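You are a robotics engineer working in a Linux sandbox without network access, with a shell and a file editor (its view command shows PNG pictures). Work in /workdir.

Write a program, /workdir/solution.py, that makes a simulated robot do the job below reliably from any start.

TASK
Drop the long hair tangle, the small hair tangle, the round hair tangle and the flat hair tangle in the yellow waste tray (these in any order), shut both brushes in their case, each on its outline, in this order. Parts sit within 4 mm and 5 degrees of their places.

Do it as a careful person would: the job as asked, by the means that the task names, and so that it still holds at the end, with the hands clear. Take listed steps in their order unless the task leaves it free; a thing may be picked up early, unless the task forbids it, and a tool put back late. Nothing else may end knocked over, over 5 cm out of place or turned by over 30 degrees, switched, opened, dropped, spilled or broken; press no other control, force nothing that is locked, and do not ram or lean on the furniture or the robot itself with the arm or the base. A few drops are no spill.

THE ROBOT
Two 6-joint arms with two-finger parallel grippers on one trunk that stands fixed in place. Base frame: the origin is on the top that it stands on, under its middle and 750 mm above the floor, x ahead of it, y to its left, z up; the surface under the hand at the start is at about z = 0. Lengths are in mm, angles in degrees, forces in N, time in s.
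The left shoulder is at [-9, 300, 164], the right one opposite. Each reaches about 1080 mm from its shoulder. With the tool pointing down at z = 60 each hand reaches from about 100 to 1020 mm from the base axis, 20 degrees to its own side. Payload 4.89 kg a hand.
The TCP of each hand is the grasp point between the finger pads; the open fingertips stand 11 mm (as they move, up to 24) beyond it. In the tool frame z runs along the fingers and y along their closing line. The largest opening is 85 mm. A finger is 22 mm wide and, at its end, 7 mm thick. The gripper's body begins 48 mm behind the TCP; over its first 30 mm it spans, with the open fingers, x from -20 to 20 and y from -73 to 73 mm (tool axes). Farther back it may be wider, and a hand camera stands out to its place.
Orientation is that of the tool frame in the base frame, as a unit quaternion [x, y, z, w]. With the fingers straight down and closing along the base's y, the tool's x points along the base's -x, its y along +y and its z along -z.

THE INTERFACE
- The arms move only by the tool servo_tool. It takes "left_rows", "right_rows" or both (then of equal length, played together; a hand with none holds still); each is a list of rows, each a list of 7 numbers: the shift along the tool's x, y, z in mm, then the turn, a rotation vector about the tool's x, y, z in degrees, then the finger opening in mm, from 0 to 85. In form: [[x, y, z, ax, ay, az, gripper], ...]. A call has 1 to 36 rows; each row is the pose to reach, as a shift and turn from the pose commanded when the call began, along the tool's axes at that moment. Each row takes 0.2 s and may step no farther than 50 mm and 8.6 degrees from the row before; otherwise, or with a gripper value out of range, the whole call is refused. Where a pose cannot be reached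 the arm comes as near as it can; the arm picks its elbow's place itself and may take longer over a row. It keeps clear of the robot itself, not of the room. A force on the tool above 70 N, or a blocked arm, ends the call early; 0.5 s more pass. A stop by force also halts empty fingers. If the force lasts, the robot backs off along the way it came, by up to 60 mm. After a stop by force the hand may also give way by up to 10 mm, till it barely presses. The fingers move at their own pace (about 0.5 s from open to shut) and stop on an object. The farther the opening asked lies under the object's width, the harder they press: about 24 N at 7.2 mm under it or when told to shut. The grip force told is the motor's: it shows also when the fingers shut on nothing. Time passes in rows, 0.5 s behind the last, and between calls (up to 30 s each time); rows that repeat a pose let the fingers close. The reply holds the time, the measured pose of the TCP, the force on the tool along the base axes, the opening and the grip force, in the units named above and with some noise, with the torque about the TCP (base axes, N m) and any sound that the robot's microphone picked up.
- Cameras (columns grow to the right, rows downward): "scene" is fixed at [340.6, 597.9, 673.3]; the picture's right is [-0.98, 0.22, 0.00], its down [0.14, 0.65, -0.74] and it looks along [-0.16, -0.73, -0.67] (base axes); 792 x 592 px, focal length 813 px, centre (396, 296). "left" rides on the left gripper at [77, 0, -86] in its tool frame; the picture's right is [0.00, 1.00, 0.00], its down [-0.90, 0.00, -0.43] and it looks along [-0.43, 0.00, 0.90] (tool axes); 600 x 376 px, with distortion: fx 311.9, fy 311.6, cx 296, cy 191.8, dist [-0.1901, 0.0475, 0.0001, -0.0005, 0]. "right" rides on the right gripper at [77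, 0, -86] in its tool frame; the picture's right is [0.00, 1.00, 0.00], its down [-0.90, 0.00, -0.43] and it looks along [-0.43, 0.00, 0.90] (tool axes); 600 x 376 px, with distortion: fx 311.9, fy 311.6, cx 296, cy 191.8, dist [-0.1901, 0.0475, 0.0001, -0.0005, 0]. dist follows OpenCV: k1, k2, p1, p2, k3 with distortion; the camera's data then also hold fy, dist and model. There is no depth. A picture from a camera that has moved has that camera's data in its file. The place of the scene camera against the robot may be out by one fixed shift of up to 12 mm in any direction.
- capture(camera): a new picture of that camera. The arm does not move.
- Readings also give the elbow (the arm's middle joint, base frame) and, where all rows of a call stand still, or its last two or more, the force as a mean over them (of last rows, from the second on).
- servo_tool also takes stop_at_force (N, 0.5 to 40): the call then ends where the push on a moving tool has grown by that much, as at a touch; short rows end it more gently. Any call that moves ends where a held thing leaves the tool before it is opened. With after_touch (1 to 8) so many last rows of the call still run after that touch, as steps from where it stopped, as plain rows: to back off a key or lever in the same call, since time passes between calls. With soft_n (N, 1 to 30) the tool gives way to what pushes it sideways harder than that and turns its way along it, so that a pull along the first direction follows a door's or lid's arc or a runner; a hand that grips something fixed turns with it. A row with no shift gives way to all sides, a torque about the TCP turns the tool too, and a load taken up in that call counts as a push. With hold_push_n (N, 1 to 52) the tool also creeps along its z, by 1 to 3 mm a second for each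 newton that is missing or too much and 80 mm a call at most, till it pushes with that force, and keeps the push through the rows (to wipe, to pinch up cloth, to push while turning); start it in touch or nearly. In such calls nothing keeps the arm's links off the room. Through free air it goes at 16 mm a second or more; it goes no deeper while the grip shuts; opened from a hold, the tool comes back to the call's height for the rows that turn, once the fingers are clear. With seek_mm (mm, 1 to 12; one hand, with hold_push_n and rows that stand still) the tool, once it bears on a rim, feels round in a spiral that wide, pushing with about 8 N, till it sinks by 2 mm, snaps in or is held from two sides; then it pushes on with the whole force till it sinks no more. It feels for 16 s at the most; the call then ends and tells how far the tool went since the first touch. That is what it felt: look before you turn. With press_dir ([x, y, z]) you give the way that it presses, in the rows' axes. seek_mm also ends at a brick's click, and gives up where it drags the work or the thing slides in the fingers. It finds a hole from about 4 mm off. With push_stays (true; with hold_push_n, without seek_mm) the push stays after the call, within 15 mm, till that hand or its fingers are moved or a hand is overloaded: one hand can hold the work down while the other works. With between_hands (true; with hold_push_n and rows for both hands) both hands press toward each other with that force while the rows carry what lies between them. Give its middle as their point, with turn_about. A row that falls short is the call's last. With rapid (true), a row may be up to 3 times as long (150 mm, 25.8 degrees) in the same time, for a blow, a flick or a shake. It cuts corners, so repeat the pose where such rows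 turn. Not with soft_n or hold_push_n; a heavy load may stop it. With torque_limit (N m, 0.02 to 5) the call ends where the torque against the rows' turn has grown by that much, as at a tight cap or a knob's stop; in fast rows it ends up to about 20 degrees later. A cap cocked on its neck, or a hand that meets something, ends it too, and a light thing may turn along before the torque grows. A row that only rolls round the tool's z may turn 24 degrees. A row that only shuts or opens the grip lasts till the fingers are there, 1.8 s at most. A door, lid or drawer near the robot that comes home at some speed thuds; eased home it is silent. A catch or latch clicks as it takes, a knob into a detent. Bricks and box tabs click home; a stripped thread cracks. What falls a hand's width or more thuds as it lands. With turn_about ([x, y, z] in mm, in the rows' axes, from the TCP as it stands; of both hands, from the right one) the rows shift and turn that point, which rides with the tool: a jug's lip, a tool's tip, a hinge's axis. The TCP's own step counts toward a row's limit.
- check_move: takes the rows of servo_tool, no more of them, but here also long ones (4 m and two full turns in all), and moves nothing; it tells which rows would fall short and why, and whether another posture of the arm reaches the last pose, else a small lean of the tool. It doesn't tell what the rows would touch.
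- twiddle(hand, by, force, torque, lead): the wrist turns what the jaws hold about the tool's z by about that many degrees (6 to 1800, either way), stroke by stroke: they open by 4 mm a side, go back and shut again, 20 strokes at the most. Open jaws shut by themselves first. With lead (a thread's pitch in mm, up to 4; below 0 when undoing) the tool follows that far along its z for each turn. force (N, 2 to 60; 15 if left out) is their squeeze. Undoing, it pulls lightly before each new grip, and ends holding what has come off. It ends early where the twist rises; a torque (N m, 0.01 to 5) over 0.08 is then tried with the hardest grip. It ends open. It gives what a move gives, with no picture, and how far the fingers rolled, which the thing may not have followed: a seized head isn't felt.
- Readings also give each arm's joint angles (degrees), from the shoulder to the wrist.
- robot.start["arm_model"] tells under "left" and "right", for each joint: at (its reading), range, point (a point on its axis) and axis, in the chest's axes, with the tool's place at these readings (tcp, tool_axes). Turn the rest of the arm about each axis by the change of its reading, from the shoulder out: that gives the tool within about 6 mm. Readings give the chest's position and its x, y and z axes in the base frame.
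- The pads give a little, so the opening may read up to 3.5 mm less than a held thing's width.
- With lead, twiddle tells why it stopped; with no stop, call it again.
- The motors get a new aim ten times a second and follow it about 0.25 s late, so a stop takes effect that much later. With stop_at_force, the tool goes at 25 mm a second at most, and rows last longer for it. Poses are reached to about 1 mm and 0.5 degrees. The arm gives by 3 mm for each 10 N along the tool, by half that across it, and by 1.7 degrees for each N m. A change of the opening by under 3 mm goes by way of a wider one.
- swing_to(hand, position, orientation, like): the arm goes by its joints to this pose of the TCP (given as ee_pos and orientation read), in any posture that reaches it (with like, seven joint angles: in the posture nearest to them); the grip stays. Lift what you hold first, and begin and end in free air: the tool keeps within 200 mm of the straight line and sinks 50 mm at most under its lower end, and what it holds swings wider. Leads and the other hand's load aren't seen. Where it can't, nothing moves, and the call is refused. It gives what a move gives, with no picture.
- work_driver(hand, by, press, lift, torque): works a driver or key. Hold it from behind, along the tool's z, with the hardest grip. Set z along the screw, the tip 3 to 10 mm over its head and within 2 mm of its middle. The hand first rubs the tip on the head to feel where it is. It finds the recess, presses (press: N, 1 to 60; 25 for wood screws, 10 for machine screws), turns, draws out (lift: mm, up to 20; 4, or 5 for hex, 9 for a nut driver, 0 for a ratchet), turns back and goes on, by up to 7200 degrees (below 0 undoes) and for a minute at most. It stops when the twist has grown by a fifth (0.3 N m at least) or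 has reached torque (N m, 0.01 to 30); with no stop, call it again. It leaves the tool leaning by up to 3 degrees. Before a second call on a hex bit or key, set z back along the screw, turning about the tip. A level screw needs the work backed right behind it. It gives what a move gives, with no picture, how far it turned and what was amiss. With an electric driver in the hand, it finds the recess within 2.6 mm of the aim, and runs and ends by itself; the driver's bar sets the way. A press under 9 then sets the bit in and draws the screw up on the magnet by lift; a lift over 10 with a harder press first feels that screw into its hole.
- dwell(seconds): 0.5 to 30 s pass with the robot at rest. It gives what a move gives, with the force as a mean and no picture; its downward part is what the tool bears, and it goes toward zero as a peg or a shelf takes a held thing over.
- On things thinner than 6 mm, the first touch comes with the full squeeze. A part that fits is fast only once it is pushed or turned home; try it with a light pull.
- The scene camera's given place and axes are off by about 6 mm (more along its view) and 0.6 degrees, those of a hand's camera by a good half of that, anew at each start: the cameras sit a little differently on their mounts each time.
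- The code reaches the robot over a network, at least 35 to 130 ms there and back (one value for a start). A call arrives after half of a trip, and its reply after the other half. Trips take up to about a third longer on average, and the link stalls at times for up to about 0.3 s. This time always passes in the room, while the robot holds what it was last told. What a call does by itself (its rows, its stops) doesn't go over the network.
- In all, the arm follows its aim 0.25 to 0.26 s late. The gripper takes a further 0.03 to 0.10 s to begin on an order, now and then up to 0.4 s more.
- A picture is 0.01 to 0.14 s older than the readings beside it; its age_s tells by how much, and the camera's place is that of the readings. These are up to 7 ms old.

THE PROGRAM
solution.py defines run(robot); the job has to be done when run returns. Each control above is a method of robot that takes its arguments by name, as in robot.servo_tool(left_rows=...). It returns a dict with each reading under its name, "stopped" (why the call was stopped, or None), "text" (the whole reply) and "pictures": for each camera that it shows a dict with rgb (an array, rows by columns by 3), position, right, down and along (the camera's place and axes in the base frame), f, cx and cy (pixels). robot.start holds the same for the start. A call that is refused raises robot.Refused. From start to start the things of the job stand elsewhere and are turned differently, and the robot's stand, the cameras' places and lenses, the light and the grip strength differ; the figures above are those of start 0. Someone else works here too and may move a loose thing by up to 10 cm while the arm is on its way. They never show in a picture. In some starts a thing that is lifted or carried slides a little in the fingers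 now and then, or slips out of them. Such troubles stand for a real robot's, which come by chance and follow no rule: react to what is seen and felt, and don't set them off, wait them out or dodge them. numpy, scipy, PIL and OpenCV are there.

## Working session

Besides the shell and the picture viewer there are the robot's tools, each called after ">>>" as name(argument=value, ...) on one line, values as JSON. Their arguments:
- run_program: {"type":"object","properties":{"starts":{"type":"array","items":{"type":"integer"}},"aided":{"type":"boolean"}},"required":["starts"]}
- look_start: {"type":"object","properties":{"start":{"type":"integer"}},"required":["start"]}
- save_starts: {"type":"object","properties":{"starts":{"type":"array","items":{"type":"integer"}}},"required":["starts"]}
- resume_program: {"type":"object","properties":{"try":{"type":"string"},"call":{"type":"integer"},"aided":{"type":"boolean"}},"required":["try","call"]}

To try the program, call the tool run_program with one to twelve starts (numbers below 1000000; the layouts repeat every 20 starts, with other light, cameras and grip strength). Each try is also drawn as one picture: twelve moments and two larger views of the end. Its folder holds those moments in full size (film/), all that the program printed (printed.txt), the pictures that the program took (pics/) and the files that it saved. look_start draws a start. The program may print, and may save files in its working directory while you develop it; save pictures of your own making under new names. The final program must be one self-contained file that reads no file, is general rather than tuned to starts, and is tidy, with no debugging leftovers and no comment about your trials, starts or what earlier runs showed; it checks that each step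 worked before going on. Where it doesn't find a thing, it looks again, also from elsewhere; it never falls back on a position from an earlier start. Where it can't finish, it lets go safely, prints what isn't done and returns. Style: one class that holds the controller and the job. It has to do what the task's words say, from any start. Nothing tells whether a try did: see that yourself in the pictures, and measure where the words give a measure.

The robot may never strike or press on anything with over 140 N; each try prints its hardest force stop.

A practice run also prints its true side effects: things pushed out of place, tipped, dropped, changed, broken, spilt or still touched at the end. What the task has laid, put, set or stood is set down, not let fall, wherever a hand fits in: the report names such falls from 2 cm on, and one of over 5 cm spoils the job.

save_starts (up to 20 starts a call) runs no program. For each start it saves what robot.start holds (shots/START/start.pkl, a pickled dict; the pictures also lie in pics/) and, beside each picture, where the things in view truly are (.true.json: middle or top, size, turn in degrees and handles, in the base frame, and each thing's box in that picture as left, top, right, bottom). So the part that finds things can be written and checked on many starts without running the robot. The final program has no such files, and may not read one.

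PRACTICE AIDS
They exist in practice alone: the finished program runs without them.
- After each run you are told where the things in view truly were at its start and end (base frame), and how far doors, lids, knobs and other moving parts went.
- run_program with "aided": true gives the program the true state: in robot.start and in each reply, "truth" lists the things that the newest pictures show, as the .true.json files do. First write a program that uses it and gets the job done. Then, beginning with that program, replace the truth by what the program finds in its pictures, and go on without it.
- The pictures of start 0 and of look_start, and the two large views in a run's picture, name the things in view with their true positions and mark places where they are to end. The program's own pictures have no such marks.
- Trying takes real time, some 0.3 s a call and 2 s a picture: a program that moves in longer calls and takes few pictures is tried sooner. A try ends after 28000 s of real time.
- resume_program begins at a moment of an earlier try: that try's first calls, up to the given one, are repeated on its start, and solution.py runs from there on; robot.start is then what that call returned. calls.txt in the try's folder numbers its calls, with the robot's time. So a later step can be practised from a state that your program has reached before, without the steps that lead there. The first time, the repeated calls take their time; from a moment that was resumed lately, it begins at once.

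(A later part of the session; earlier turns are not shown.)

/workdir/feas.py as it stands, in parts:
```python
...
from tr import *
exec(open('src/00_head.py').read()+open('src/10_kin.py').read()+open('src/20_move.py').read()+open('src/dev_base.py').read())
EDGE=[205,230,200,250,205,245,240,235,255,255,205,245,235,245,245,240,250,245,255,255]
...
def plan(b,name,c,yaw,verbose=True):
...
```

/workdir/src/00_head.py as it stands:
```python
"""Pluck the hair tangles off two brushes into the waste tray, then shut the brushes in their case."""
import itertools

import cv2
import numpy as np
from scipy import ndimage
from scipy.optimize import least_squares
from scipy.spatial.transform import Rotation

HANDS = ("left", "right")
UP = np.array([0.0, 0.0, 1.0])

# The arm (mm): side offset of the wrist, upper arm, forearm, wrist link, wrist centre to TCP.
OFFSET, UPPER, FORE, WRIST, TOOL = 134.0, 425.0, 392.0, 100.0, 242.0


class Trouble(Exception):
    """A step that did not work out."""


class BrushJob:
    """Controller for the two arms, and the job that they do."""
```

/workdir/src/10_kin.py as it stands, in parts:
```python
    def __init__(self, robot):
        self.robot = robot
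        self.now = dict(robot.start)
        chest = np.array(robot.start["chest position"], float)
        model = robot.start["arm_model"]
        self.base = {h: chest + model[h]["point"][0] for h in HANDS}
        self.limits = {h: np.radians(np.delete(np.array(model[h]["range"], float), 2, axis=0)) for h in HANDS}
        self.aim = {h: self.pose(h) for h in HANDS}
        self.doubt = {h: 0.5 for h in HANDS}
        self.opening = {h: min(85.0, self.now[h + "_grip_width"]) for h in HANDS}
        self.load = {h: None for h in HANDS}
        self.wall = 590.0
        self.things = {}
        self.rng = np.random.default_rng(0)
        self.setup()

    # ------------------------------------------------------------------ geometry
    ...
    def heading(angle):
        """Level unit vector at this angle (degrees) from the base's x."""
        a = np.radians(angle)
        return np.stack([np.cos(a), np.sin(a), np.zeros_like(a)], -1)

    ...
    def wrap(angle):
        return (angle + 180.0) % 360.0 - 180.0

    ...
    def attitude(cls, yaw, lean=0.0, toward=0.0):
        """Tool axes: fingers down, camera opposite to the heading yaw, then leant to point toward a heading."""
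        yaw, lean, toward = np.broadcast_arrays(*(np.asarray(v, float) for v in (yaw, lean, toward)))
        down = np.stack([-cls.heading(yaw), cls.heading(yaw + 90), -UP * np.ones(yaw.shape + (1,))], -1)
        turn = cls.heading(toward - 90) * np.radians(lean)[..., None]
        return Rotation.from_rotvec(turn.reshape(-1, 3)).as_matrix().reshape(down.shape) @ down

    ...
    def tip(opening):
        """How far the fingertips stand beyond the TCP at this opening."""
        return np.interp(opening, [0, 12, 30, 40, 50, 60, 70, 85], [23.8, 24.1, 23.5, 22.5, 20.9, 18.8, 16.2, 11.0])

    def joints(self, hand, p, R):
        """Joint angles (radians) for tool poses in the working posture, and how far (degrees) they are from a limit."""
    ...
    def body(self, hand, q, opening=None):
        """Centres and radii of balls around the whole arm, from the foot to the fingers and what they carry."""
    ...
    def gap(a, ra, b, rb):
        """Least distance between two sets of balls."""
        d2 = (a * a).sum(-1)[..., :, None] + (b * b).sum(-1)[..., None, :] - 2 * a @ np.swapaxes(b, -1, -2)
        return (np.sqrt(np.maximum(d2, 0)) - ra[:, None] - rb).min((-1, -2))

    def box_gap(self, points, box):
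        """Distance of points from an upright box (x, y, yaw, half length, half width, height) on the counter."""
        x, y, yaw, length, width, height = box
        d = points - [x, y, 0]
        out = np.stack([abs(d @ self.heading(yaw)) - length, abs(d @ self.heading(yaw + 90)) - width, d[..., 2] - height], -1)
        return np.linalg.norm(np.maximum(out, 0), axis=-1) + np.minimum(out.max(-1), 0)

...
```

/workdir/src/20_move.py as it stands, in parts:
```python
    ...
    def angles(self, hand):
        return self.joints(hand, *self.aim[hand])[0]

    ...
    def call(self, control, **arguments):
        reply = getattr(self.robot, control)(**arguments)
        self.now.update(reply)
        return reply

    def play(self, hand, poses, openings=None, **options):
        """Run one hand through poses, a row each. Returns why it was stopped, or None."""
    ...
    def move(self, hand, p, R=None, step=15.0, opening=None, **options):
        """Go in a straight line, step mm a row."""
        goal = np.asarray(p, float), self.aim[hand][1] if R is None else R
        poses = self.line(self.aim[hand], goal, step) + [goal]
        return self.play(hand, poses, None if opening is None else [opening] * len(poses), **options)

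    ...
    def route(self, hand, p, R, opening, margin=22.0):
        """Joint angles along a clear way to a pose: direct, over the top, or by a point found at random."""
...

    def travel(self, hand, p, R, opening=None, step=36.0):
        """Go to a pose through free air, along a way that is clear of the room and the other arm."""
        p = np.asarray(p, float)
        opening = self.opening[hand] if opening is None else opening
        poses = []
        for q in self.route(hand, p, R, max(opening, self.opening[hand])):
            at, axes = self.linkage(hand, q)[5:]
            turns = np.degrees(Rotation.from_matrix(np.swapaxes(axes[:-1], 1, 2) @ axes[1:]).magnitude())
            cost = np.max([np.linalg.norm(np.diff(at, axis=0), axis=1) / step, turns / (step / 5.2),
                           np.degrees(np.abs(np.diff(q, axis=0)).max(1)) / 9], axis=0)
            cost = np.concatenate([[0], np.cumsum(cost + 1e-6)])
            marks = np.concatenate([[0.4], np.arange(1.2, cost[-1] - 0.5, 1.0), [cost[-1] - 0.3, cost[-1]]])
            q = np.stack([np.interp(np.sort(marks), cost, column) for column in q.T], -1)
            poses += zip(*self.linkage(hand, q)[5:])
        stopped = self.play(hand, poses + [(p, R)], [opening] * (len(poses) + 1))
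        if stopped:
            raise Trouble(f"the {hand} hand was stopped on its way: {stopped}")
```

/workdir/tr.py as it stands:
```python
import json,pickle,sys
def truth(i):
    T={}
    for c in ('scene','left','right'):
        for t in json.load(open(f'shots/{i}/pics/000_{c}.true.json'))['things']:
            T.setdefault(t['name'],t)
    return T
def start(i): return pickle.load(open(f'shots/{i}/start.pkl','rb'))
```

View /workdir/v/m.png

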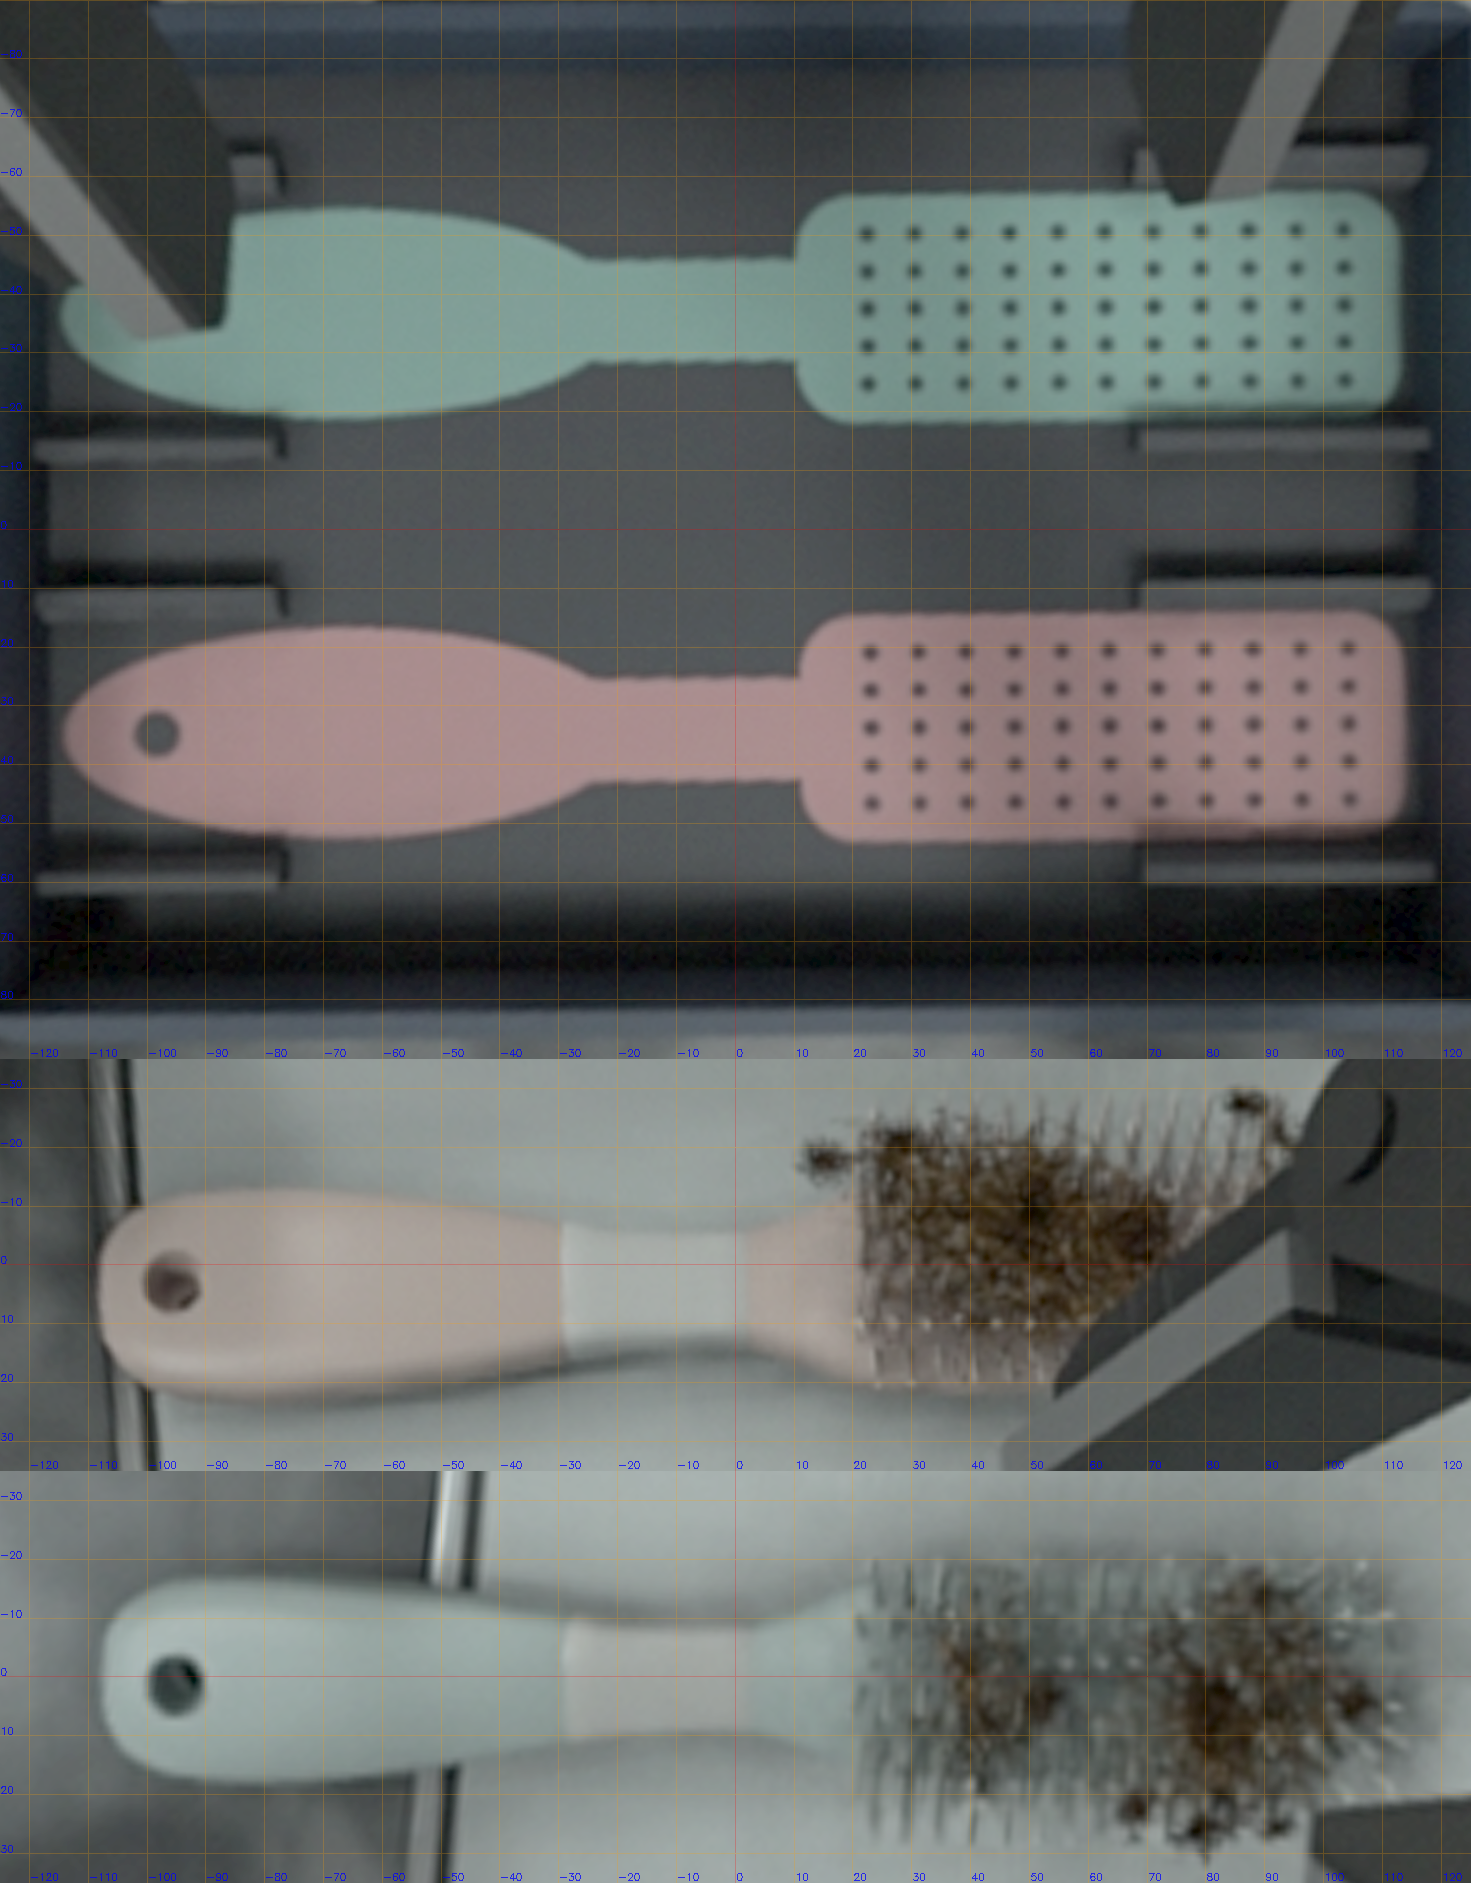

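```bash
cd /workdir/src; df -h /workdir | tail -1; cat > 30_view.py <<'E'
    # ------------------------------------------------------------------ what stands where

    def place(self, spot, along=0.0, across=0.0, z=0.0):
        """Point given in the frame of a thing at spot (x, y, yaw)."""
        along, across, z = (np.asarray(v, float)[..., None] for v in (along, across, z))
        return np.array([spot[0], spot[1], 0.0]) + along * self.heading(spot[2]) + across * self.heading(spot[2] + 90) + z * UP

    def outline_spot(self, colour, case=None):
        case = self.things["case"] if case is None else case
        return np.array([*self.place(case, OUTLINE_SIDE[colour])[:2], case[2] + 90])

    def obstacles(self):
        """Named boxes that the arms keep off."""
        boxes = [("counter", (0, 0, 0, 3000, 3000, -8))]
        for name, spot in self.things.items():
            if name == "tray":
                parts = [(0, 60, 80, 35)]
            elif name == "case":
                parts = [(0, 80, 118, 44)] if self.lid == 0 else [(0, 80, 118, 24), (-166, 86, 118, 34)]
                if 0 < self.lid < 150:
                    parts[1] = (-80, 25, 118, 195)
            else:
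                parts = [] if name == self.carried else [(62, 50, 24, 36), (-50, 62, 18, 14)]
            boxes += [(name, (*self.place(spot, along)[:2], spot[2], *size)) for along, *size in parts]
        # The toiletries stand to the left of the case, the taller ones farther off.
        return boxes + [("toiletries", (450, self.busy + start + 500, 0, 300, 500, height))
                        for start, height in ((20, 20), (170, 130), (320, 300))]

    def park(self, hand):
        p, R = self.rest[hand]
        if np.linalg.norm(self.aim[hand][0] - p) > 10:
            self.travel(hand, p, R, make_way=False)

    def parked(self, hand):
        """Balls around the other arm as it stands when parked."""
        mate = HANDS[hand == "left"]
        return self.body(mate, self.joints(mate, *self.rest[mate])[0], 85)

    # ------------------------------------------------------------------ cameras

    def snap(self, camera):
        return self.view(camera, self.call("capture", camera=camera)["pictures"][camera])

    def view(self, camera, picture):
        """A picture with its camera's data, and the balls of the robot that may hide something in it."""
        balls = []
        for hand in HANDS:
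            c, r = self.body(hand, self.joints(hand, *self.pose(hand))[0], self.width(hand))
            keep = np.arange(len(r)) < 57
            if hand == camera:
                keep[[39, 40]] = False
            balls.append(np.column_stack([c, r])[keep])
        axes = np.array([picture["right"], picture["down"], picture["along"]], float)
        return dict(camera=camera, rgb=np.asarray(picture["rgb"])[..., :3], at=np.array(picture["position"], float), axes=axes,
                    lens=self.lens(picture), balls=np.vstack(balls))

    @staticmethod
    def lens(picture):
        return np.array([picture["f"], picture.get("fy", picture["f"]), picture["cx"], picture["cy"],
                         *np.asarray(picture.get("dist", np.zeros(5)), float)[:5]])

    def eye(self, view, error=None):
        """Place and axes of a view's camera, with the error of its mount taken out."""
        error = self.mount_error[view["camera"]] if error is None else error
        return view["at"] + error[:3] @ view["axes"], Rotation.from_rotvec(error[3:], degrees=True).as_matrix().T @ view["axes"]

    @staticmethod
    def pixels(lens, c):
        """Pixels of points given in the camera's frame; far outside the picture for those that it cannot see."""
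        fx, fy, cx, cy, k1, k2, p1, p2, k3 = lens
        depth = np.maximum(c[..., 2], 1e-3)
        x, y = c[..., 0] / depth, c[..., 1] / depth
        r = np.minimum(x * x + y * y, 4.0)
        bend = 1 + r * (k1 + r * (k2 + r * k3))
        uv = np.stack([fx * (x * bend + 2 * p1 * x * y + p2 * (r + 2 * x * x)) + cx,
                       fy * (y * bend + p1 * (r + 2 * y * y) + 2 * p2 * x * y) + cy], -1)
        return np.where((r < 4.0)[..., None], uv, -1000.0)

    def project(self, view, points, error=None):
        at, axes = self.eye(view, error)
        return self.pixels(view["lens"], (points - at) @ axes.T)

    @staticmethod
    def hidden(eye, points, centres, radii):
        """Whether balls stand between an eye and each point."""
        rays, to = points - eye[..., None, :], centres - eye[..., None, :]
        length = np.linalg.norm(rays, axis=-1)[..., None]
        along = np.minimum(rays @ np.swapaxes(to, -1, -2) / length, length)
        off = (to * to).sum(-1)[..., None, :] - 2 * along * (rays @ np.swapaxes(to, -1, -2) / length) + along ** 2
        return ((off < radii ** 2) & (along > 0)).any(-1)

    def vantage(self, hand, points, height, yaws, opening=85.0, shun=()):
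        """Tool pose from which the hand's camera sees these points best from about this height, or None."""
        middle = points.mean(0)
        yaw, (lean, swing), dx, dy = (np.array(v, float) for v in zip(*itertools.product(
            yaws, ((25, 0), (8, 0), (40, 0), (35, 50), (35, -50)), (-0.3, 0, 0.3), (-0.3, 0, 0.3))))
        lean, swing = (np.array(v) for v in zip(*[(a, b) for a, b in np.column_stack([lean, swing])])) if False else (lean, swing)
        return None

E
python3 - <<'E'
s=open('30_view.py').read()
s=s[:s.index("        middle = points.mean(0)")]
s+='''        choices = itertools.product(yaws, ((25, 0), (8, 0), (40, 0), (35, 50), (35, -50)), (-0.3, 0, 0.3), (-0.3, 0, 0.3))
        yaw, lean, swing, dx, dy = np.array([(a, *b, c, d) for a, b, c, d in choices], float).T
        R = self.attitude(yaw, lean, yaw + 180 + swing)
        eye = points.mean(0) + height * np.column_stack([dx, dy, np.ones_like(dx)])
        mount, axes, lens, size = self.mount[hand]
        p = eye - R @ mount
        fits = self.room(hand, p, R, opening=opening, other=self.parked(hand)) > 24
        for used in shun:
            fits &= np.linalg.norm(p - used, axis=1) > 50
        if not fits.any():
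            return None
        p, R, eye, aside = p[fits], R[fits], eye[fits], np.hypot(dx, dy)[fits]
        q = self.joints(hand, p, R)[0]
        c, r = self.body(hand, q, opening)
        keep = np.delete(np.arange(57), [39, 40])
        uv = self.pixels(lens, (points - eye[:, None]) @ R @ axes.T)
        seen = ((uv > 12) & (uv < size - 12)).all(-1) & ~self.hidden(eye, points, c[:, keep], r[keep] + 3)
        score = 10 * seen.mean(1) - 2 * aside - 0.25 * np.abs(q - self.angles(hand)).max(1) - np.abs(uv - size / 2).mean((1, 2)) / 400
        return p[score.argmax()], R[score.argmax()]

'''
open('30_view.py','w').write(s)
s=open('10_kin.py').read()
s=s.replace('''        self.rng = np.random.default_rng(0)
        self.setup()
''','''        self.busy = 250.0
        self.lid = LID_OPEN
        self.carried = None
        self.rest = {"left": (np.array([400.0, 300, 420]), self.attitude(0)), "right": (np.array([360.0, -680, 330]), self.attitude(0))}
        self.mount, self.mount_error = {}, {camera: np.zeros(6) for camera in (*HANDS, "scene")}
        for hand in HANDS:
            picture, (p, R) = robot.start["pictures"][hand], self.pose(hand)
            axes = np.array([picture["right"], picture["down"], picture["along"]], float) @ R
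            self.mount[hand] = (picture["position"] - p) @ R, axes, self.lens(picture), np.array(picture["rgb"].shape[1::-1])
        self.rng = np.random.default_rng(0)
        self.setup()
''')
open('10_kin.py','w').write(s)
s=open('20_move.py').read()
s=s.replace('''opening=None, step=36.0):
        """Go to a pose through free air, along a way that is clear of the room and the other arm."""''','''opening=None, step=36.0, make_way=True):
        """Go to a pose through free air by a clear way; the other arm makes way if need be."""''')
s=s.replace('''        poses = []
        for q in self.route(hand, p, R, max(opening, self.opening[hand])):
''','''        widest, mate = max(opening, self.opening[hand]), HANDS[hand == "left"]
        if make_way and self.gap(*self.body(hand, self.joints(hand, p, R)[0]), *self.body(mate, self.angles(mate))) < 30:
            self.park(mate)
        try:
            legs = self.route(hand, p, R, widest)
        except Trouble:
            if not make_way:
                raise
            self.park(mate)
            legs = self.route(hand, p, R, widest)
        poses = []
        for q in legs:
''')
open('20_move.py','w').write(s)
s=open('00_head.py').read()
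s=s.replace('''

class Trouble''','''
# A brush (mm, along it from its middle, head ahead): where it is gripped, and its heights.
BRUSHES = ("mint", "pink")
NECK, NECK_WIDTH, HANDLE_TOP, BRISTLE_TOP = -13.0, 19.0, 13.5, 28.7

# The case (mm, from its middle toward the latch side): outlines, hinge, and the tab on the lid.
OUTLINE_SIDE = {"mint": -36.0, "pink": 36.0}
CASE_FLOOR, HINGE, HINGE_Z, LID_TOP = 4.0, -81.0, 24.0, 43.3
TAB_REACH, TAB_RISE, TAB_WIDTH = 167.5, 4.0, 44.0
LID_OPEN, LID_UPRIGHT = 176.0, 82.0


class Trouble''')
open('00_head.py','w').write(s)
E
cat > 60_job.py <<'E'
    # ------------------------------------------------------------------ carrying a brush

    def neck_pose(self, spot, floor, flip, lean):
        """Tool pose with the fingertips around the neck of a brush that lies at spot."""
        R = self.attitude(spot[2] + flip, lean, spot[2])
        tips = self.place(spot, NECK, 0, floor + 1.8 + 11 * abs(np.sin(np.radians(lean))))
        return tips - self.tip(NECK_WIDTH) * R[:, 2], R

    def choose_grip(self, colour, goal, floor):
        """Hand, camera side and lean with which a brush can be both picked up and laid at goal, or None."""
        best, touch = (12.0, None), (colour, "counter", "case")
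        for hand, flip, lean in itertools.product(HANDS, (0, 180), (0, 12, -12, 25, -25)):
            ends = self.neck_pose(self.things[colour], self.floor[colour], flip, lean), self.neck_pose(goal, floor, flip, lean)
            p = np.array([p + rise * UP for p, _ in ends for rise in (0, 45, 90)])
            R = np.array([R for _, R in ends for _ in range(3)])
            room = self.room(hand, p, R, opening=36, touch=touch, other=self.parked(hand)).min()
            score = min(room, 22) + 20 - 0.2 * abs(lean) - 7 * (flip > 0) - (hand == "left")
            if room > 4 and score > best[0]:
                best = score, (hand, flip, lean)
        return best[1]

    def pick_up(self, colour, hand, flip, lean):
        """Grip a brush by its neck and lift it."""
        p, R = self.neck_pose(self.things[colour], self.floor[colour], flip, lean)
        self.travel(hand, p + 90 * UP, R, 60)
        self.confirm(colour, hand)
        p, R = self.neck_pose(self.things[colour], self.floor[colour], flip, lean)
        self.move(hand, p + 34 * UP, R, opening=34)
        if self.move(hand, p, step=5, stop_at_force=6):
            raise Trouble(f"the fingers met something above the {colour} brush")
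        if not 14 < self.grip(hand, 0) < 26:
            raise Trouble(f"missed the neck of the {colour} brush")
        self.carried = colour
        self.load[hand] = np.array([[*(self.place(self.things[colour], a, 0, self.floor[colour] + z) - p) @ R, r]
                                    for a, z, r in ((-95, 12, 16), (-55, 12, 16), (35, 18, 21), (65, 18, 21), (93, 18, 21))])
        self.note('gripped',hand)
        if self.rise(hand, 48, step=8):
            raise Trouble(f"the {colour} brush slipped while it was lifted")
        self.note('lifted',hand)

    def carry(self, colour, stow, goal=None):
        """Take a brush to its outline in the case, or to a goal on the counter, and set it down."""
        floor = CASE_FLOOR if stow else 0.0
        grip = self.choose_grip(colour, self.outline_spot(colour) if stow else goal, floor)
        if grip is None:
            raise Trouble(f"no hand can carry the {colour} brush there")
        hand, flip, lean = grip
        print('grip',grip)
        self.pick_up(colour, *grip)
        p, R = self.neck_pose(self.outline_spot(colour) if stow else goal, floor, flip, lean)
        self.travel(hand, p + 46 * UP, R, step=28)
        if stow:
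            self.confirm("case", hand)
            goal = self.outline_spot(colour)
        self.note('over',hand)
        p, R = self.neck_pose(goal, floor, flip, lean)
        self.move(hand, p + 27 * UP, R, step=6)
        self.move(hand, p - 3 * UP, step=3, stop_at_force=3)
        print('landed at',self.pose(hand)[0]-p)
        self.note('landed',hand)
        self.grip(hand, NECK_WIDTH + 11)
        self.carried, self.load[hand] = None, None
        self.things[colour], self.floor[colour] = np.array(goal), floor
        self.rise(hand, 70)

    # ------------------------------------------------------------------ plucking

    def pinch_pose(self, point, yaw):
        """Tool pose with the shut fingertips at a point."""
        return point + self.tip(0) * UP, self.attitude(yaw)

    def hold_pose(self, spot, along, lean, toward):
        """Tool pose in which the lower edge of the shut fingertips bears on the handle of a brush at spot."""
        R = self.attitude(toward + 180, lean, toward)
        return self.place(spot, along, 0, HANDLE_TOP) - self.tip(0) * R[..., 2] + 11 * R[..., 0], R

    def plan_pluck(self, colour, spot, along, need=10.0):
        """How the left hand holds a brush down and how the right one is turned to pinch at along, or None."""
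        touch = (colour, "counter")
        holds = np.array(list(itertools.product((-80, -64, -48), (18, 30, 42), range(-180, 180, 15))), float)
        p, R = self.hold_pose(spot, *holds.T)
        room = np.minimum(self.room("left", p, R, opening=0, touch=touch, other=False),
                          self.room("left", p + 60 * UP, R, opening=0, other=False))
        fits = room > need
        if not fits.any():
            return None
        holds, room = holds[fits], room[fits]
        left = [self.body("left", self.joints("left", p[fits] + rise * UP, R[fits])[0], 0) for rise in (0, 60)]
        awkward = 0.12 * holds[:, 1] + 6 * np.abs(np.cos(np.radians(holds[:, 2] - spot[2]))) + 0.08 * np.abs(holds[:, 0] + 64)
        best = (-np.inf, None)
        for turn in (0, 180, 18, -18, 162, -162):
            p, R = self.pinch_pose(self.place(spot, along, 0, BRISTLE_TOP), spot[2] + turn)
            own = min(self.room("right", p + rise * UP, R, opening=50, touch=touch, other=False) for rise in (0, 75))
            low, high = (self.body("right", self.joints("right", p + rise * UP, R)[0], 50) for rise in (0, 75))
            apart = np.min([self.gap(*left[0], *low), self.gap(*left[0], *high), self.gap(*left[1], *high)], axis=0)
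            score = np.minimum(np.minimum(apart, own), 32) + np.minimum(room, 16) - awkward - 4 * (turn % 180 != 0)
            score[np.minimum(apart, own) < need] = -np.inf
            if score.max() > best[0]:
                best = score.max(), (holds[score.argmax()], turn)
        return best[1]

    def free_spots(self, colour):
        """Places on the counter where a brush would lie clear of everything, the nearest first."""
        here, others = self.things[colour], [box for name, box in self.obstacles() if name not in (colour, "counter")]
        spots = []
        for x, y, yaw in itertools.product(np.arange(self.wall - 330, self.wall - 90, 25), np.arange(-650, self.busy, 25),
                                           (0, 25, -25, -50, -80, 50)):
            points = self.place((x, y, yaw), np.linspace(-100, 100, 7))
            if points[:, 0].max() < self.wall - 90 and min(self.box_gap(points, box).min() for box in others) > 48:
                spots.append((np.hypot(x - here[0], y - here[1]) + abs(self.wrap(yaw - here[2])), (x, y, yaw)))
        return [np.array(spot, float) for _, spot in sorted(spots)]

    def make_reachable(self, colour, hair):
        """Lay a brush where both hands can work on it."""
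        here = self.things[colour]
        for spot in self.free_spots(colour):
            self.things[colour] = spot
            workable = all(self.plan_pluck(colour, spot, along, need=15) for along in hair)
            self.things[colour] = here
            if workable and self.choose_grip(colour, spot, 0.0):
                print('shift',colour,here,spot)
                return self.carry(colour, False, spot)
        raise Trouble(f"found no place where both hands reach the {colour} brush")

    def hold_down(self, colour, hold):
        """Press the handle of a brush onto the counter with the left hand."""
        p, R = self.hold_pose(self.things[colour], *hold)
        self.travel("left", p + 60 * UP, R, 0, make_way=False)
        self.confirm(colour, "left")
        p, R = self.hold_pose(self.things[colour], *hold)
        self.move("left", p + 5 * UP, R, step=12)
        self.play("left", [(p + 5 * UP, R)] * 8, hold_push_n=12, press_dir=[float(v) for v in -UP @ R], push_stays=True)
        print('hold dz',self.pose('left')[0]-p)
        if abs(self.pose("left")[0][2] - p[2]) > 4:
            raise Trouble(f"the left hand did not come to rest on the handle of the {colour} brush")

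    def pinch(self, point, yaw, opening):
        """Pinch the hair at a point with the right hand and draw it up."""
        p, R = self.pinch_pose(point, yaw)
        self.move("right", p + 14 * UP, R, opening=opening)
        self.move("right", p, step=5, stop_at_force=8)
        self.grip("right", 0); self.st('right','pinched')
        stopped = self.rise("right", 30, step=4) or self.rise("right", 45)
        self.call('dwell',seconds=1.5); self.st('right','drawn')
        if stopped:
            raise Trouble("the hair slipped from the fingers")

    def pluck(self, colour, along):
        """Pull one tangle off a brush."""
        hold, turn = self.plan_pluck(colour, self.things[colour], along)
        print('pluck',colour,along,hold,turn)
        spot = self.things[colour]
        p, R = self.pinch_pose(self.place(spot, along, 0, BRISTLE_TOP), spot[2] + turn)
        self.travel("right", p + 75 * UP, R, 50)
        self.hold_down(colour, hold)
        self.note('hover','right')
        spot = self.things[colour]
        self.pinch(self.place(spot, along, 0, BRISTLE_TOP - 0.5), spot[2] + turn, 50)
        self.note('drawn','right')
        self.rise("left", 50)
        self.park("left")

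    def discard(self):
        """Let go of the pinched tangle low in the tray, on a bare part of its floor."""
        for rise in (110, 0):
            tray, options = self.things["tray"], []
            corner = [(22, 34), (-22, -34), (-22, 34), (22, -34)][self.binned % 4]
            point = self.place(tray, *corner, 20)
            for turn, lean, toward in itertools.product((0, 180, 90, -90), (0, 15, 30), range(0, 360, 45)):
                R = self.attitude(tray[2] + turn, lean, toward)
                p = point - self.tip(0) * R[:, 2]
                room = min(self.room("right", p + z * UP, R, opening=26, touch=("tray", "counter")) for z in (0, 110))
                effort = np.abs(self.joints("right", p, R)[0] - self.angles("right")).max()
                options.append((min(room, 12) - 0.2 * lean - effort, room, p, R))
            _, room, p, R = max(options, key=lambda option: option[0])
            print('tray room',room)
            if room < 0:
                raise Trouble("the right hand cannot reach into the tray")
            if rise:
                self.travel("right", p + rise * UP, R, step=28)
                self.confirm("tray", "right")
        self.move("right", p + 45 * UP, R)
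        self.move("right", p, step=8, stop_at_force=8)
        self.grip("right", 26)
        self.rise("right", 110, step=20)
        self.binned += 1
        self.note('binned','right')

    def clean(self, colour):
        for _ in range(6):
            view = self.inspect(colour)
            hair = self.hair_on(colour, view)
            if not hair:
                return
            if not all(self.plan_pluck(colour, self.things[colour], along) for along in hair):
                self.make_reachable(colour, hair)
                continue
            self.pluck(colour, hair[-1])
            self.discard()

    # ------------------------------------------------------------------ the lid

    def tab_pose(self, angle, lean, flip, corner, back=0.0):
        """Tool pose that has the lid's tab in one corner of the fingertips, so that they clear the lid's wall.

        The fingers lean to point toward the latch side; corner is 1 for the one on the latch side, else -1.
        """
        case, a = self.things["case"], np.radians(angle)
        reach = TAB_REACH + back
        tab = self.place(case, HINGE + reach * np.cos(a) - TAB_RISE * np.sin(a), 0, HINGE_Z + reach * np.sin(a) + TAB_RISE * np.cos(a))
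        R = self.attitude(case[2] + 180, lean, case[2])
        p = tab - (self.tip(TAB_WIDTH) - 4.2) * R[..., 2] - corner * 7.0 * R[..., 0]
        return p, R * ([-1, -1, 1] if flip else [1, 1, 1])

    def swing(self, angles, leans, flip, corner, count=12):
        k = np.linspace(0, 1, count)
        return self.tab_pose(angles[0] + (angles[1] - angles[0]) * k, leans[0] + (leans[1] - leans[0]) * k, flip, corner)

    def plan_swing(self, hand, flip, angles, corner, first, last):
        """Leans at both ends of a swing of the lid: those with room that let the tab turn least in the fingers."""
        best = (-np.inf, None)
        for leans in itertools.product(first, last):
            p, R = self.swing(angles, leans, flip, corner)
            q = self.joints(hand, p, R)[0]
            room = self.room(hand, p, R, opening=56, touch=("case", "counter"), other=self.parked(hand)).min()
            score = min(room, 16) + 0.2 * (leans[0] - leans[1])
            if room > 5 and np.abs(np.diff(q, axis=0)).max() < 0.6 and score > best[0]:
                best = score, leans
        return best

    def plan_lid(self):
        """Hand, camera side and leans for raising the lid and for lowering it."""
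        plans = []
        for hand, flip in itertools.product(HANDS, (False, True)):
            up = self.plan_swing(hand, flip, (LID_OPEN, LID_UPRIGHT), 1, (36, 24, 12, 0, -12, -24), (-40, -28, -14))
            down = self.plan_swing(hand, flip, (LID_UPRIGHT, 0), -1, (34, 20, 6), (-36, -24, -12, -4))
            plans.append((up[0] + down[0], hand, flip, up[1], down[1]))
        best = max(plans, key=lambda plan: plan[0])
        if not np.isfinite(best[0]):
            raise Trouble("no hand can follow the lid")
        return best[1:]

    def pinch_tab(self, hand):
        width = self.grip(hand, TAB_WIDTH - 3); self.st(hand,'tab')
        if width < TAB_WIDTH - 1.8:
            raise Trouble("missed the tab of the lid")

    def shut_lid(self):
        hand, flip, up, down = self.plan_lid(); print('lid',hand,flip,up,down)
        self.park(HANDS[hand == "left"])
        p, R = self.tab_pose(LID_OPEN, up[0], flip, 1)
        self.travel(hand, p + 50 * UP, R, 58)
        self.note('tabhover',hand)
        self.move(hand, p + 14 * UP, R)
        self.move(hand, p, step=4, stop_at_force=5)
        self.pinch_tab(hand)
        print(self.play(hand, zip(*self.swing((LID_OPEN, LID_UPRIGHT), up, flip, 1, 32))))
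        self.grip(hand, 56)
        self.note('upright',hand)
        self.move(hand, *self.tab_pose(LID_UPRIGHT, up[1], flip, 1, 10))
        self.move(hand, *self.tab_pose(LID_UPRIGHT, down[0], flip, -1, 10))
        self.note('upright2',hand)
        self.move(hand, *self.tab_pose(LID_UPRIGHT, down[0], flip, -1), step=4)
        self.pinch_tab(hand)
        print(self.play(hand, zip(*self.swing((LID_UPRIGHT, 0), down, flip, -1, 32))), self.now.get('heard'))
        self.grip(hand, 56)
        self.lid = 0
        self.move(hand, self.aim[hand][0] - 60 * self.aim[hand][1][:, 2])
        self.note('shut',hand)

    def run(self):
        self.survey()
        for hand in HANDS:
            self.calibrate(hand)
        for colour in BRUSHES:
            self.clean(colour)
        self.inspect("tray")
        for colour in BRUSHES:
            self.inspect(colour)
            self.carry(colour, True)
            self.inspect(colour)
        self.inspect("case")
        self.shut_lid()
        self.inspect("case")
        for hand in HANDS:
            self.park(hand)

E
cat > 50_look.py <<'E'
    # ------------------------------------------------------------------ looking

    def survey(self):
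        for hand, y in (("left", 60), ("right", -620), ("right", -300)):
            points = np.array([(x, y + dy, 0.0) for x in (120, 300, 480, 560) for dy in (-300, -100, 100, 300)])
            if hand == "right":
                self.park("left")
            self.travel(hand, *self.vantage(hand, points, 480, (0,)), 85)
            self.tag='survey'; self.snap(hand)
        self.park("right")
        self.tag='survey'; self.snap("scene")
        self.fake_all()

    def calibrate(self, hand):
        points = self.place(self.things["case"], *np.array(list(itertools.product((-50, 0, 50), (-100, 20, 60, 105)))).T, CASE_FLOOR)
        for yaws, height in (((-80, -60), 200), ((0,), 240), ((80, 60), 200)):
            pose = self.vantage(hand, points, height, yaws)
            if pose:
                self.travel(hand, *pose, 85)
                self.tag='calib'; self.snap(hand)
        self.park(hand)

    def inspect(self, name):
        spot = self.things[name]
        if name in BRUSHES:
            points = self.place(spot, np.linspace(-110, 110, 12), 0, 15)
        else:
            points = self.place(spot, *np.array(list(itertools.product((-60, 0, 60), (-100, -50, 0, 50, 100)))).T, 10)
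        self.travel("right", *self.vantage("right", points, 190, spot[2] + np.array([0, 90, 180, -90])), 85)
        self.tag='inspect '+name; view=self.snap("right"); self.fake_all()
        return view

    def confirm(self, name, hand):
        self.tag='confirm '+name; self.snap(hand); old=self.things[name]; self.fake_all()
        if np.hypot(*(old-self.things[name])[:2])>15: print('MOVED',name,old,self.things[name]); raise Trouble('moved')

E
cat > dev_aid.py <<'E'
    NAMES={'mint':'mint hairbrush','pink':'pink hairbrush','case':'brush case','tray':'yellow waste tray'}
    def setup(self):
        self.T={}; self.upd(self.robot.start); self.meta=[]; self.tag=''; self.binned=0; self.floor={c:0.0 for c in BRUSHES}
        snap=self.snap
        def snap2(c):
            v=snap(c); self.upd(self.now)
            self.meta.append(dict(tag=self.tag,view={k:x for k,x in v.items() if k!='rgb'},T=dict(self.T),fresh=[t['name'] for t in self.now.get('truth') or []],things=dict(self.things),pose={h:self.pose(h) for h in HANDS},w={h:self.width(h) for h in HANDS},clock=self.now['clock']))
            pickle.dump(self.meta,open('meta.pkl','wb')); return v
        self.snap=snap2
    def upd(self,o):
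        for x in o.get('truth') or []: self.T[x['name']]=x
    def fake_all(self):
        for k,n in self.NAMES.items():
            if k!=self.carried: self.things[k]=np.array([*self.T[n]['centre'][:2],self.T[n]['yaw']],float)
        L=self.T['brush case lid']
        if L['now']>170: 
            d=np.array(self.T['brush case']['centre'])-np.array(L['handles'][0]); self.things['case'][2]=np.degrees(np.arctan2(d[1],d[0]))
        self.busy=self.place(self.things['case'],[80,80,-250,-250],[118,-118,118,-118])[:,1].max()
        s=self.robot.start
        self.wall=390+min(EDGES,key=lambda e:abs(e[0]-s['left_ee_pos'][0])+abs(e[1]-s['left_ee_pos'][1])+abs(e[2]-s['left_ee_pos'][2]))[3]
    def hair_on(self,colour,view):
        s=self.things[colour]; out=[]
        for n,t in self.T.items():
            if 'tangle' in n:
                d=np.array(t['centre'])-self.place(s); a=d@self.heading(s[2])
                if 10<a<115 and abs(d@self.heading(s[2]+90))<15: out.append(float(a))
        return sorted(out)
    def note(self,tag,hand):
        self.tag=tag; self.snap(hand); p,R=self.pose(hand)
        if self.carried:
            t=self.T[self.NAMES[self.carried]]; print('  ',tag,'inhand',((np.array(t['centre'])-p)@R).round(1),'yaw',t['yaw'],'tilt',t['tilt'],'w',self.width(hand))
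        elif tag.startswith(('up','shut','tab')): print('  ',tag,self.T['brush case lid']['now'],self.T['brush case']['centre'],self.T['brush case']['yaw'])
    def st(s,h,tag=''):
        L=s.now; print('  ',tag,'z',L[h+'_ee_pos'][2],'F',L.get(h+'_mean force'),'w',L[h+'_grip_width'],'gf',L[h+'_gripper_force'],'t',L['clock'],L.get('stopped') or '')

import pickle, traceback
def run(robot):
    b=BrushJob(robot)
    try: b.run(); print('DONE')
    except Trouble as e: print('TROUBLE',e); print(traceback.format_exc()[-500:])
E
cd ..; python3 - <<'E' >> src/dev_aid.py
from tr import *
EDGE=[205,230,200,250,205,245,240,235,255,255,205,245,235,245,245,240,250,245,255,255]
print('EDGES=',[[*start(i)['left_ee_pos'],EDGE[i]] for i in range(20)])
E
cat > mkaid.sh <<'E'
cat src/00_head.py src/10_kin.py src/20_move.py src/30_view.py src/50_look.py src/60_job.py src/dev_aid.py > solution.py
E
sh mkaid.sh
cat > dry.py <<'E'
"""kinematic dry run with a fake robot"""
import sys,time,numpy as np,importlib,io,contextlib,copy
from scipy.spatial.transform import Rotation as Rot
from tr import *
import solution as S
class Fake:
    def __init__(s,i):
        s.start=start(i); s.T=truth(i)
        if 'yellow waste tray' not in s.T: s.T['yellow waste tray']=dict(name='yellow waste tray',centre={7:[325,-610,18],12:[440,-700,18]}[i],yaw=-80)
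        s.start['truth']=list(s.T.values()); s.now=dict(s.start); s.t=0; s.n=0
        s.P={h:(np.array(s.start[h+'_ee_pos']),Rot.from_quat(s.start[h+'_orientation']).as_matrix()) for h in S.HANDS}
    def capture(s,camera): return {**s.now,'truth':list(s.T.values()),'pictures':s.start['pictures']}
    def dwell(s,seconds): return s.now
    def servo_tool(s,**k):
        h='left' if 'left_rows' in k else 'right'; rows=np.array(k[h+'_rows']); s.n+=1; s.t+=len(rows)*.2+.6
        prev=np.zeros(7)
        for r in rows:
            assert np.linalg.norm(r[:3]-prev[:3])<50,('step',r,prev); assert np.degrees((Rot.from_rotvec(prev[3:6],degrees=True).inv()*Rot.from_rotvec(r[3:6],degrees=True)).magnitude())<8.6; prev=r
        p,R=s.P[h]; p=p+R@r[:3]; R=R@Rot.from_rotvec(r[3:6],degrees=True).as_matrix()
        if 'hold_push_n' in k: p=p-[0,0,5]
        s.P[h]=(p,R); w=r[6]; f=sys._getframe(); names=[]
        while f: names.append(f.f_code.co_name); f=f.f_back
        j=s.job
        if 'pick_up' in names and w==0 or j.carried and w==0: w=19
        if 'pinch_tab' in names: w=44
        if 'pinch' in names and 'grip' in names:
            n=min((n for n in s.T if 'tangle' in n),key=lambda n:np.linalg.norm(np.array(s.T[n]['centre'])-p)); s.T[n]={**s.T[n],'centre':[0,-2000,0]}
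        if j.carried and 'carry' in names and 'grip' in names and w>20:
            f=sys._getframe()
            while f.f_code.co_name!='carry': f=f.f_back
            g=f.f_locals['goal']; n=j.NAMES[j.carried]; o=j.things[j.carried]
            for m,t in s.T.items():
                if 'tangle' in m:
                    d=np.array(t['centre'])-j.place(o); a=d@j.heading(o[2])
                    if 10<a<115 and abs(d@j.heading(o[2]+90))<15: s.T[m]={**t,'centre':list(j.place(g,a,0,32))}
            s.T[n]={**s.T[n],'centre':[g[0],g[1],14],'yaw':g[2]}
        s.now={**s.now,h+'_ee_pos':list(p),h+'_orientation':list(Rot.from_matrix(R).as_quat()),h+'_grip_width':w,'stopped':None,'clock':s.t}; s.now.pop('truth',None)
        return s.now
S.pickle.dump=lambda *a:None
for i in map(int,sys.argv[1:]):
    r=Fake(i); b=S.BrushJob(r); r.job=b; t0=time.time(); o=io.StringIO()
    try:
        with contextlib.redirect_stdout(o): b.run()
        res='ok'
    except S.Trouble as e:
        import traceback; res=str(e)+str([f.name+str(f.lineno) for f in traceback.extract_tb(e.__traceback__)][1:])
    print(i,res,'calls',r.n,'t',round(r.t),'cpu',round(time.time()-t0),[l[:60] for l in o.getvalue().split('\n') if l.startswith(('shift','lid','grip'))])
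E
python3 dry.py $(seq 0 19)
```

```text
/dev/vda        252G  1.5G   80G   2% /
0 ok calls 128 t 338 cpu 19 ["grip ('right', 0, 0)", "grip ('right', 0, 0)", 'lid left False (0, -40) (34, -36)']
1 ok calls 133 t 350 cpu 18 ["grip ('right', 0, 0)", "grip ('right', 0, 0)", 'lid right True (36, -40) (34, -12)']
2 ok calls 129 t 332 cpu 21 ["grip ('right', 0, 0)", "grip ('right', 0, 0)", 'lid right False (24, -40) (34, -36)']
3 no hand can follow the lid['run761', 'shut_lid727', 'plan_lid718'] calls 110 t 273 cpu 16 ["grip ('right', 0, 0)", "grip ('right', 0, 0)"]
4 ok calls 150 t 373 cpu 43 ['shift mint [ 261. -381.  -20.] [ 265. -350.  -50.]', "grip ('right', 0, -12)", 'shift pink [ 248. -544.    0.] [ 390. -550.    0.]', "grip ('right', 0, -12)", "grip ('right', 0, -12)", "grip ('right', 0, 0)", 'lid right False (36, -40) (34, -36)']
5 no clear way for the left hand['run754', 'clean676', 'pluck633', 'hold_down606', 'travel310', 'route300'] calls 70 t 189 cpu 12 []
6 ok calls 142 t 364 cpu 15 ['shift pink [ 475. -488.   -7.] [ 475. -475.  -50.]', "grip ('right', 0, 25)", "grip ('right', 0, 0)", "grip ('right', 0, 0)", 'lid left False (24, -40) (34, -36)']
7 no clear way for the left hand['run754', 'clean676', 'pluck633', 'hold_down606', 'travel310', 'route300'] calls 69 t 190 cpu 12 []
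8 ok calls 137 t 340 cpu 22 ['shift mint [ 266. -341.    8.] [ 415. -350.    0.]', "grip ('right', 0, -12)", "grip ('right', 0, 0)", "grip ('right', 0, 0)", 'lid right False (36, -40) (34, -36)']
9 ok calls 136 t 356 cpu 19 ["grip ('right', 0, 0)", "grip ('right', 0, 0)", 'lid left False (-24, -40) (34, -36)']
10 ok calls 130 t 349 cpu 18 ["grip ('right', 0, 0)", "grip ('left', 180, -12)", 'lid right False (-24, -40) (34, -12)']
11 no clear way for the left hand['run754', 'clean676', 'pluck633', 'hold_down606', 'travel310', 'route300'] calls 16 t 53 cpu 6 []
12 ok calls 127 t 319 cpu 15 ["grip ('right', 0, 0)", "grip ('right', 0, 0)", 'lid right False (36, -40) (34, -36)']
13 found no place where both hands reach the mint brush['run754', 'clean674', 'make_reachable601'] calls 14 t 47 cpu 36 []
14 ok calls 128 t 327 cpu 15 ["grip ('right', 0, 0)", "grip ('right', 0, 0)", 'lid right False (36, -40) (34, -12)']
15 ok calls 143 t 373 cpu 23 ['shift mint [ 477. -185.   -2.] [ 425. -175.    0.]', "grip ('right', 0, 12)", "grip ('right', 0, 0)", "grip ('right', 0, 0)", 'lid left False (-12, -40) (34, -24)']
16 ok calls 126 t 324 cpu 11 ["grip ('right', 0, 0)", "grip ('right', 0, 0)", 'lid right False (36, -40) (34, -36)']
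17 ok calls 136 t 343 cpu 15 ['shift mint [ 259. -481.   -1.] [ 405. -475.    0.]', "grip ('right', 0, -12)", "grip ('right', 0, 0)", "grip ('right', 0, 0)", 'lid right False (36, -40) (34, -36)']
18 ok calls 131 t 338 cpu 13 ["grip ('right', 0, 0)", "grip ('right', 0, 0)", 'lid left True (12, -40) (34, -4)']
19 ok calls 127 t 320 cpu 12 ["grip ('right', 0, 0)", "grip ('right', 0, 0)", 'lid left False (36, -40) (34, -24)']
```

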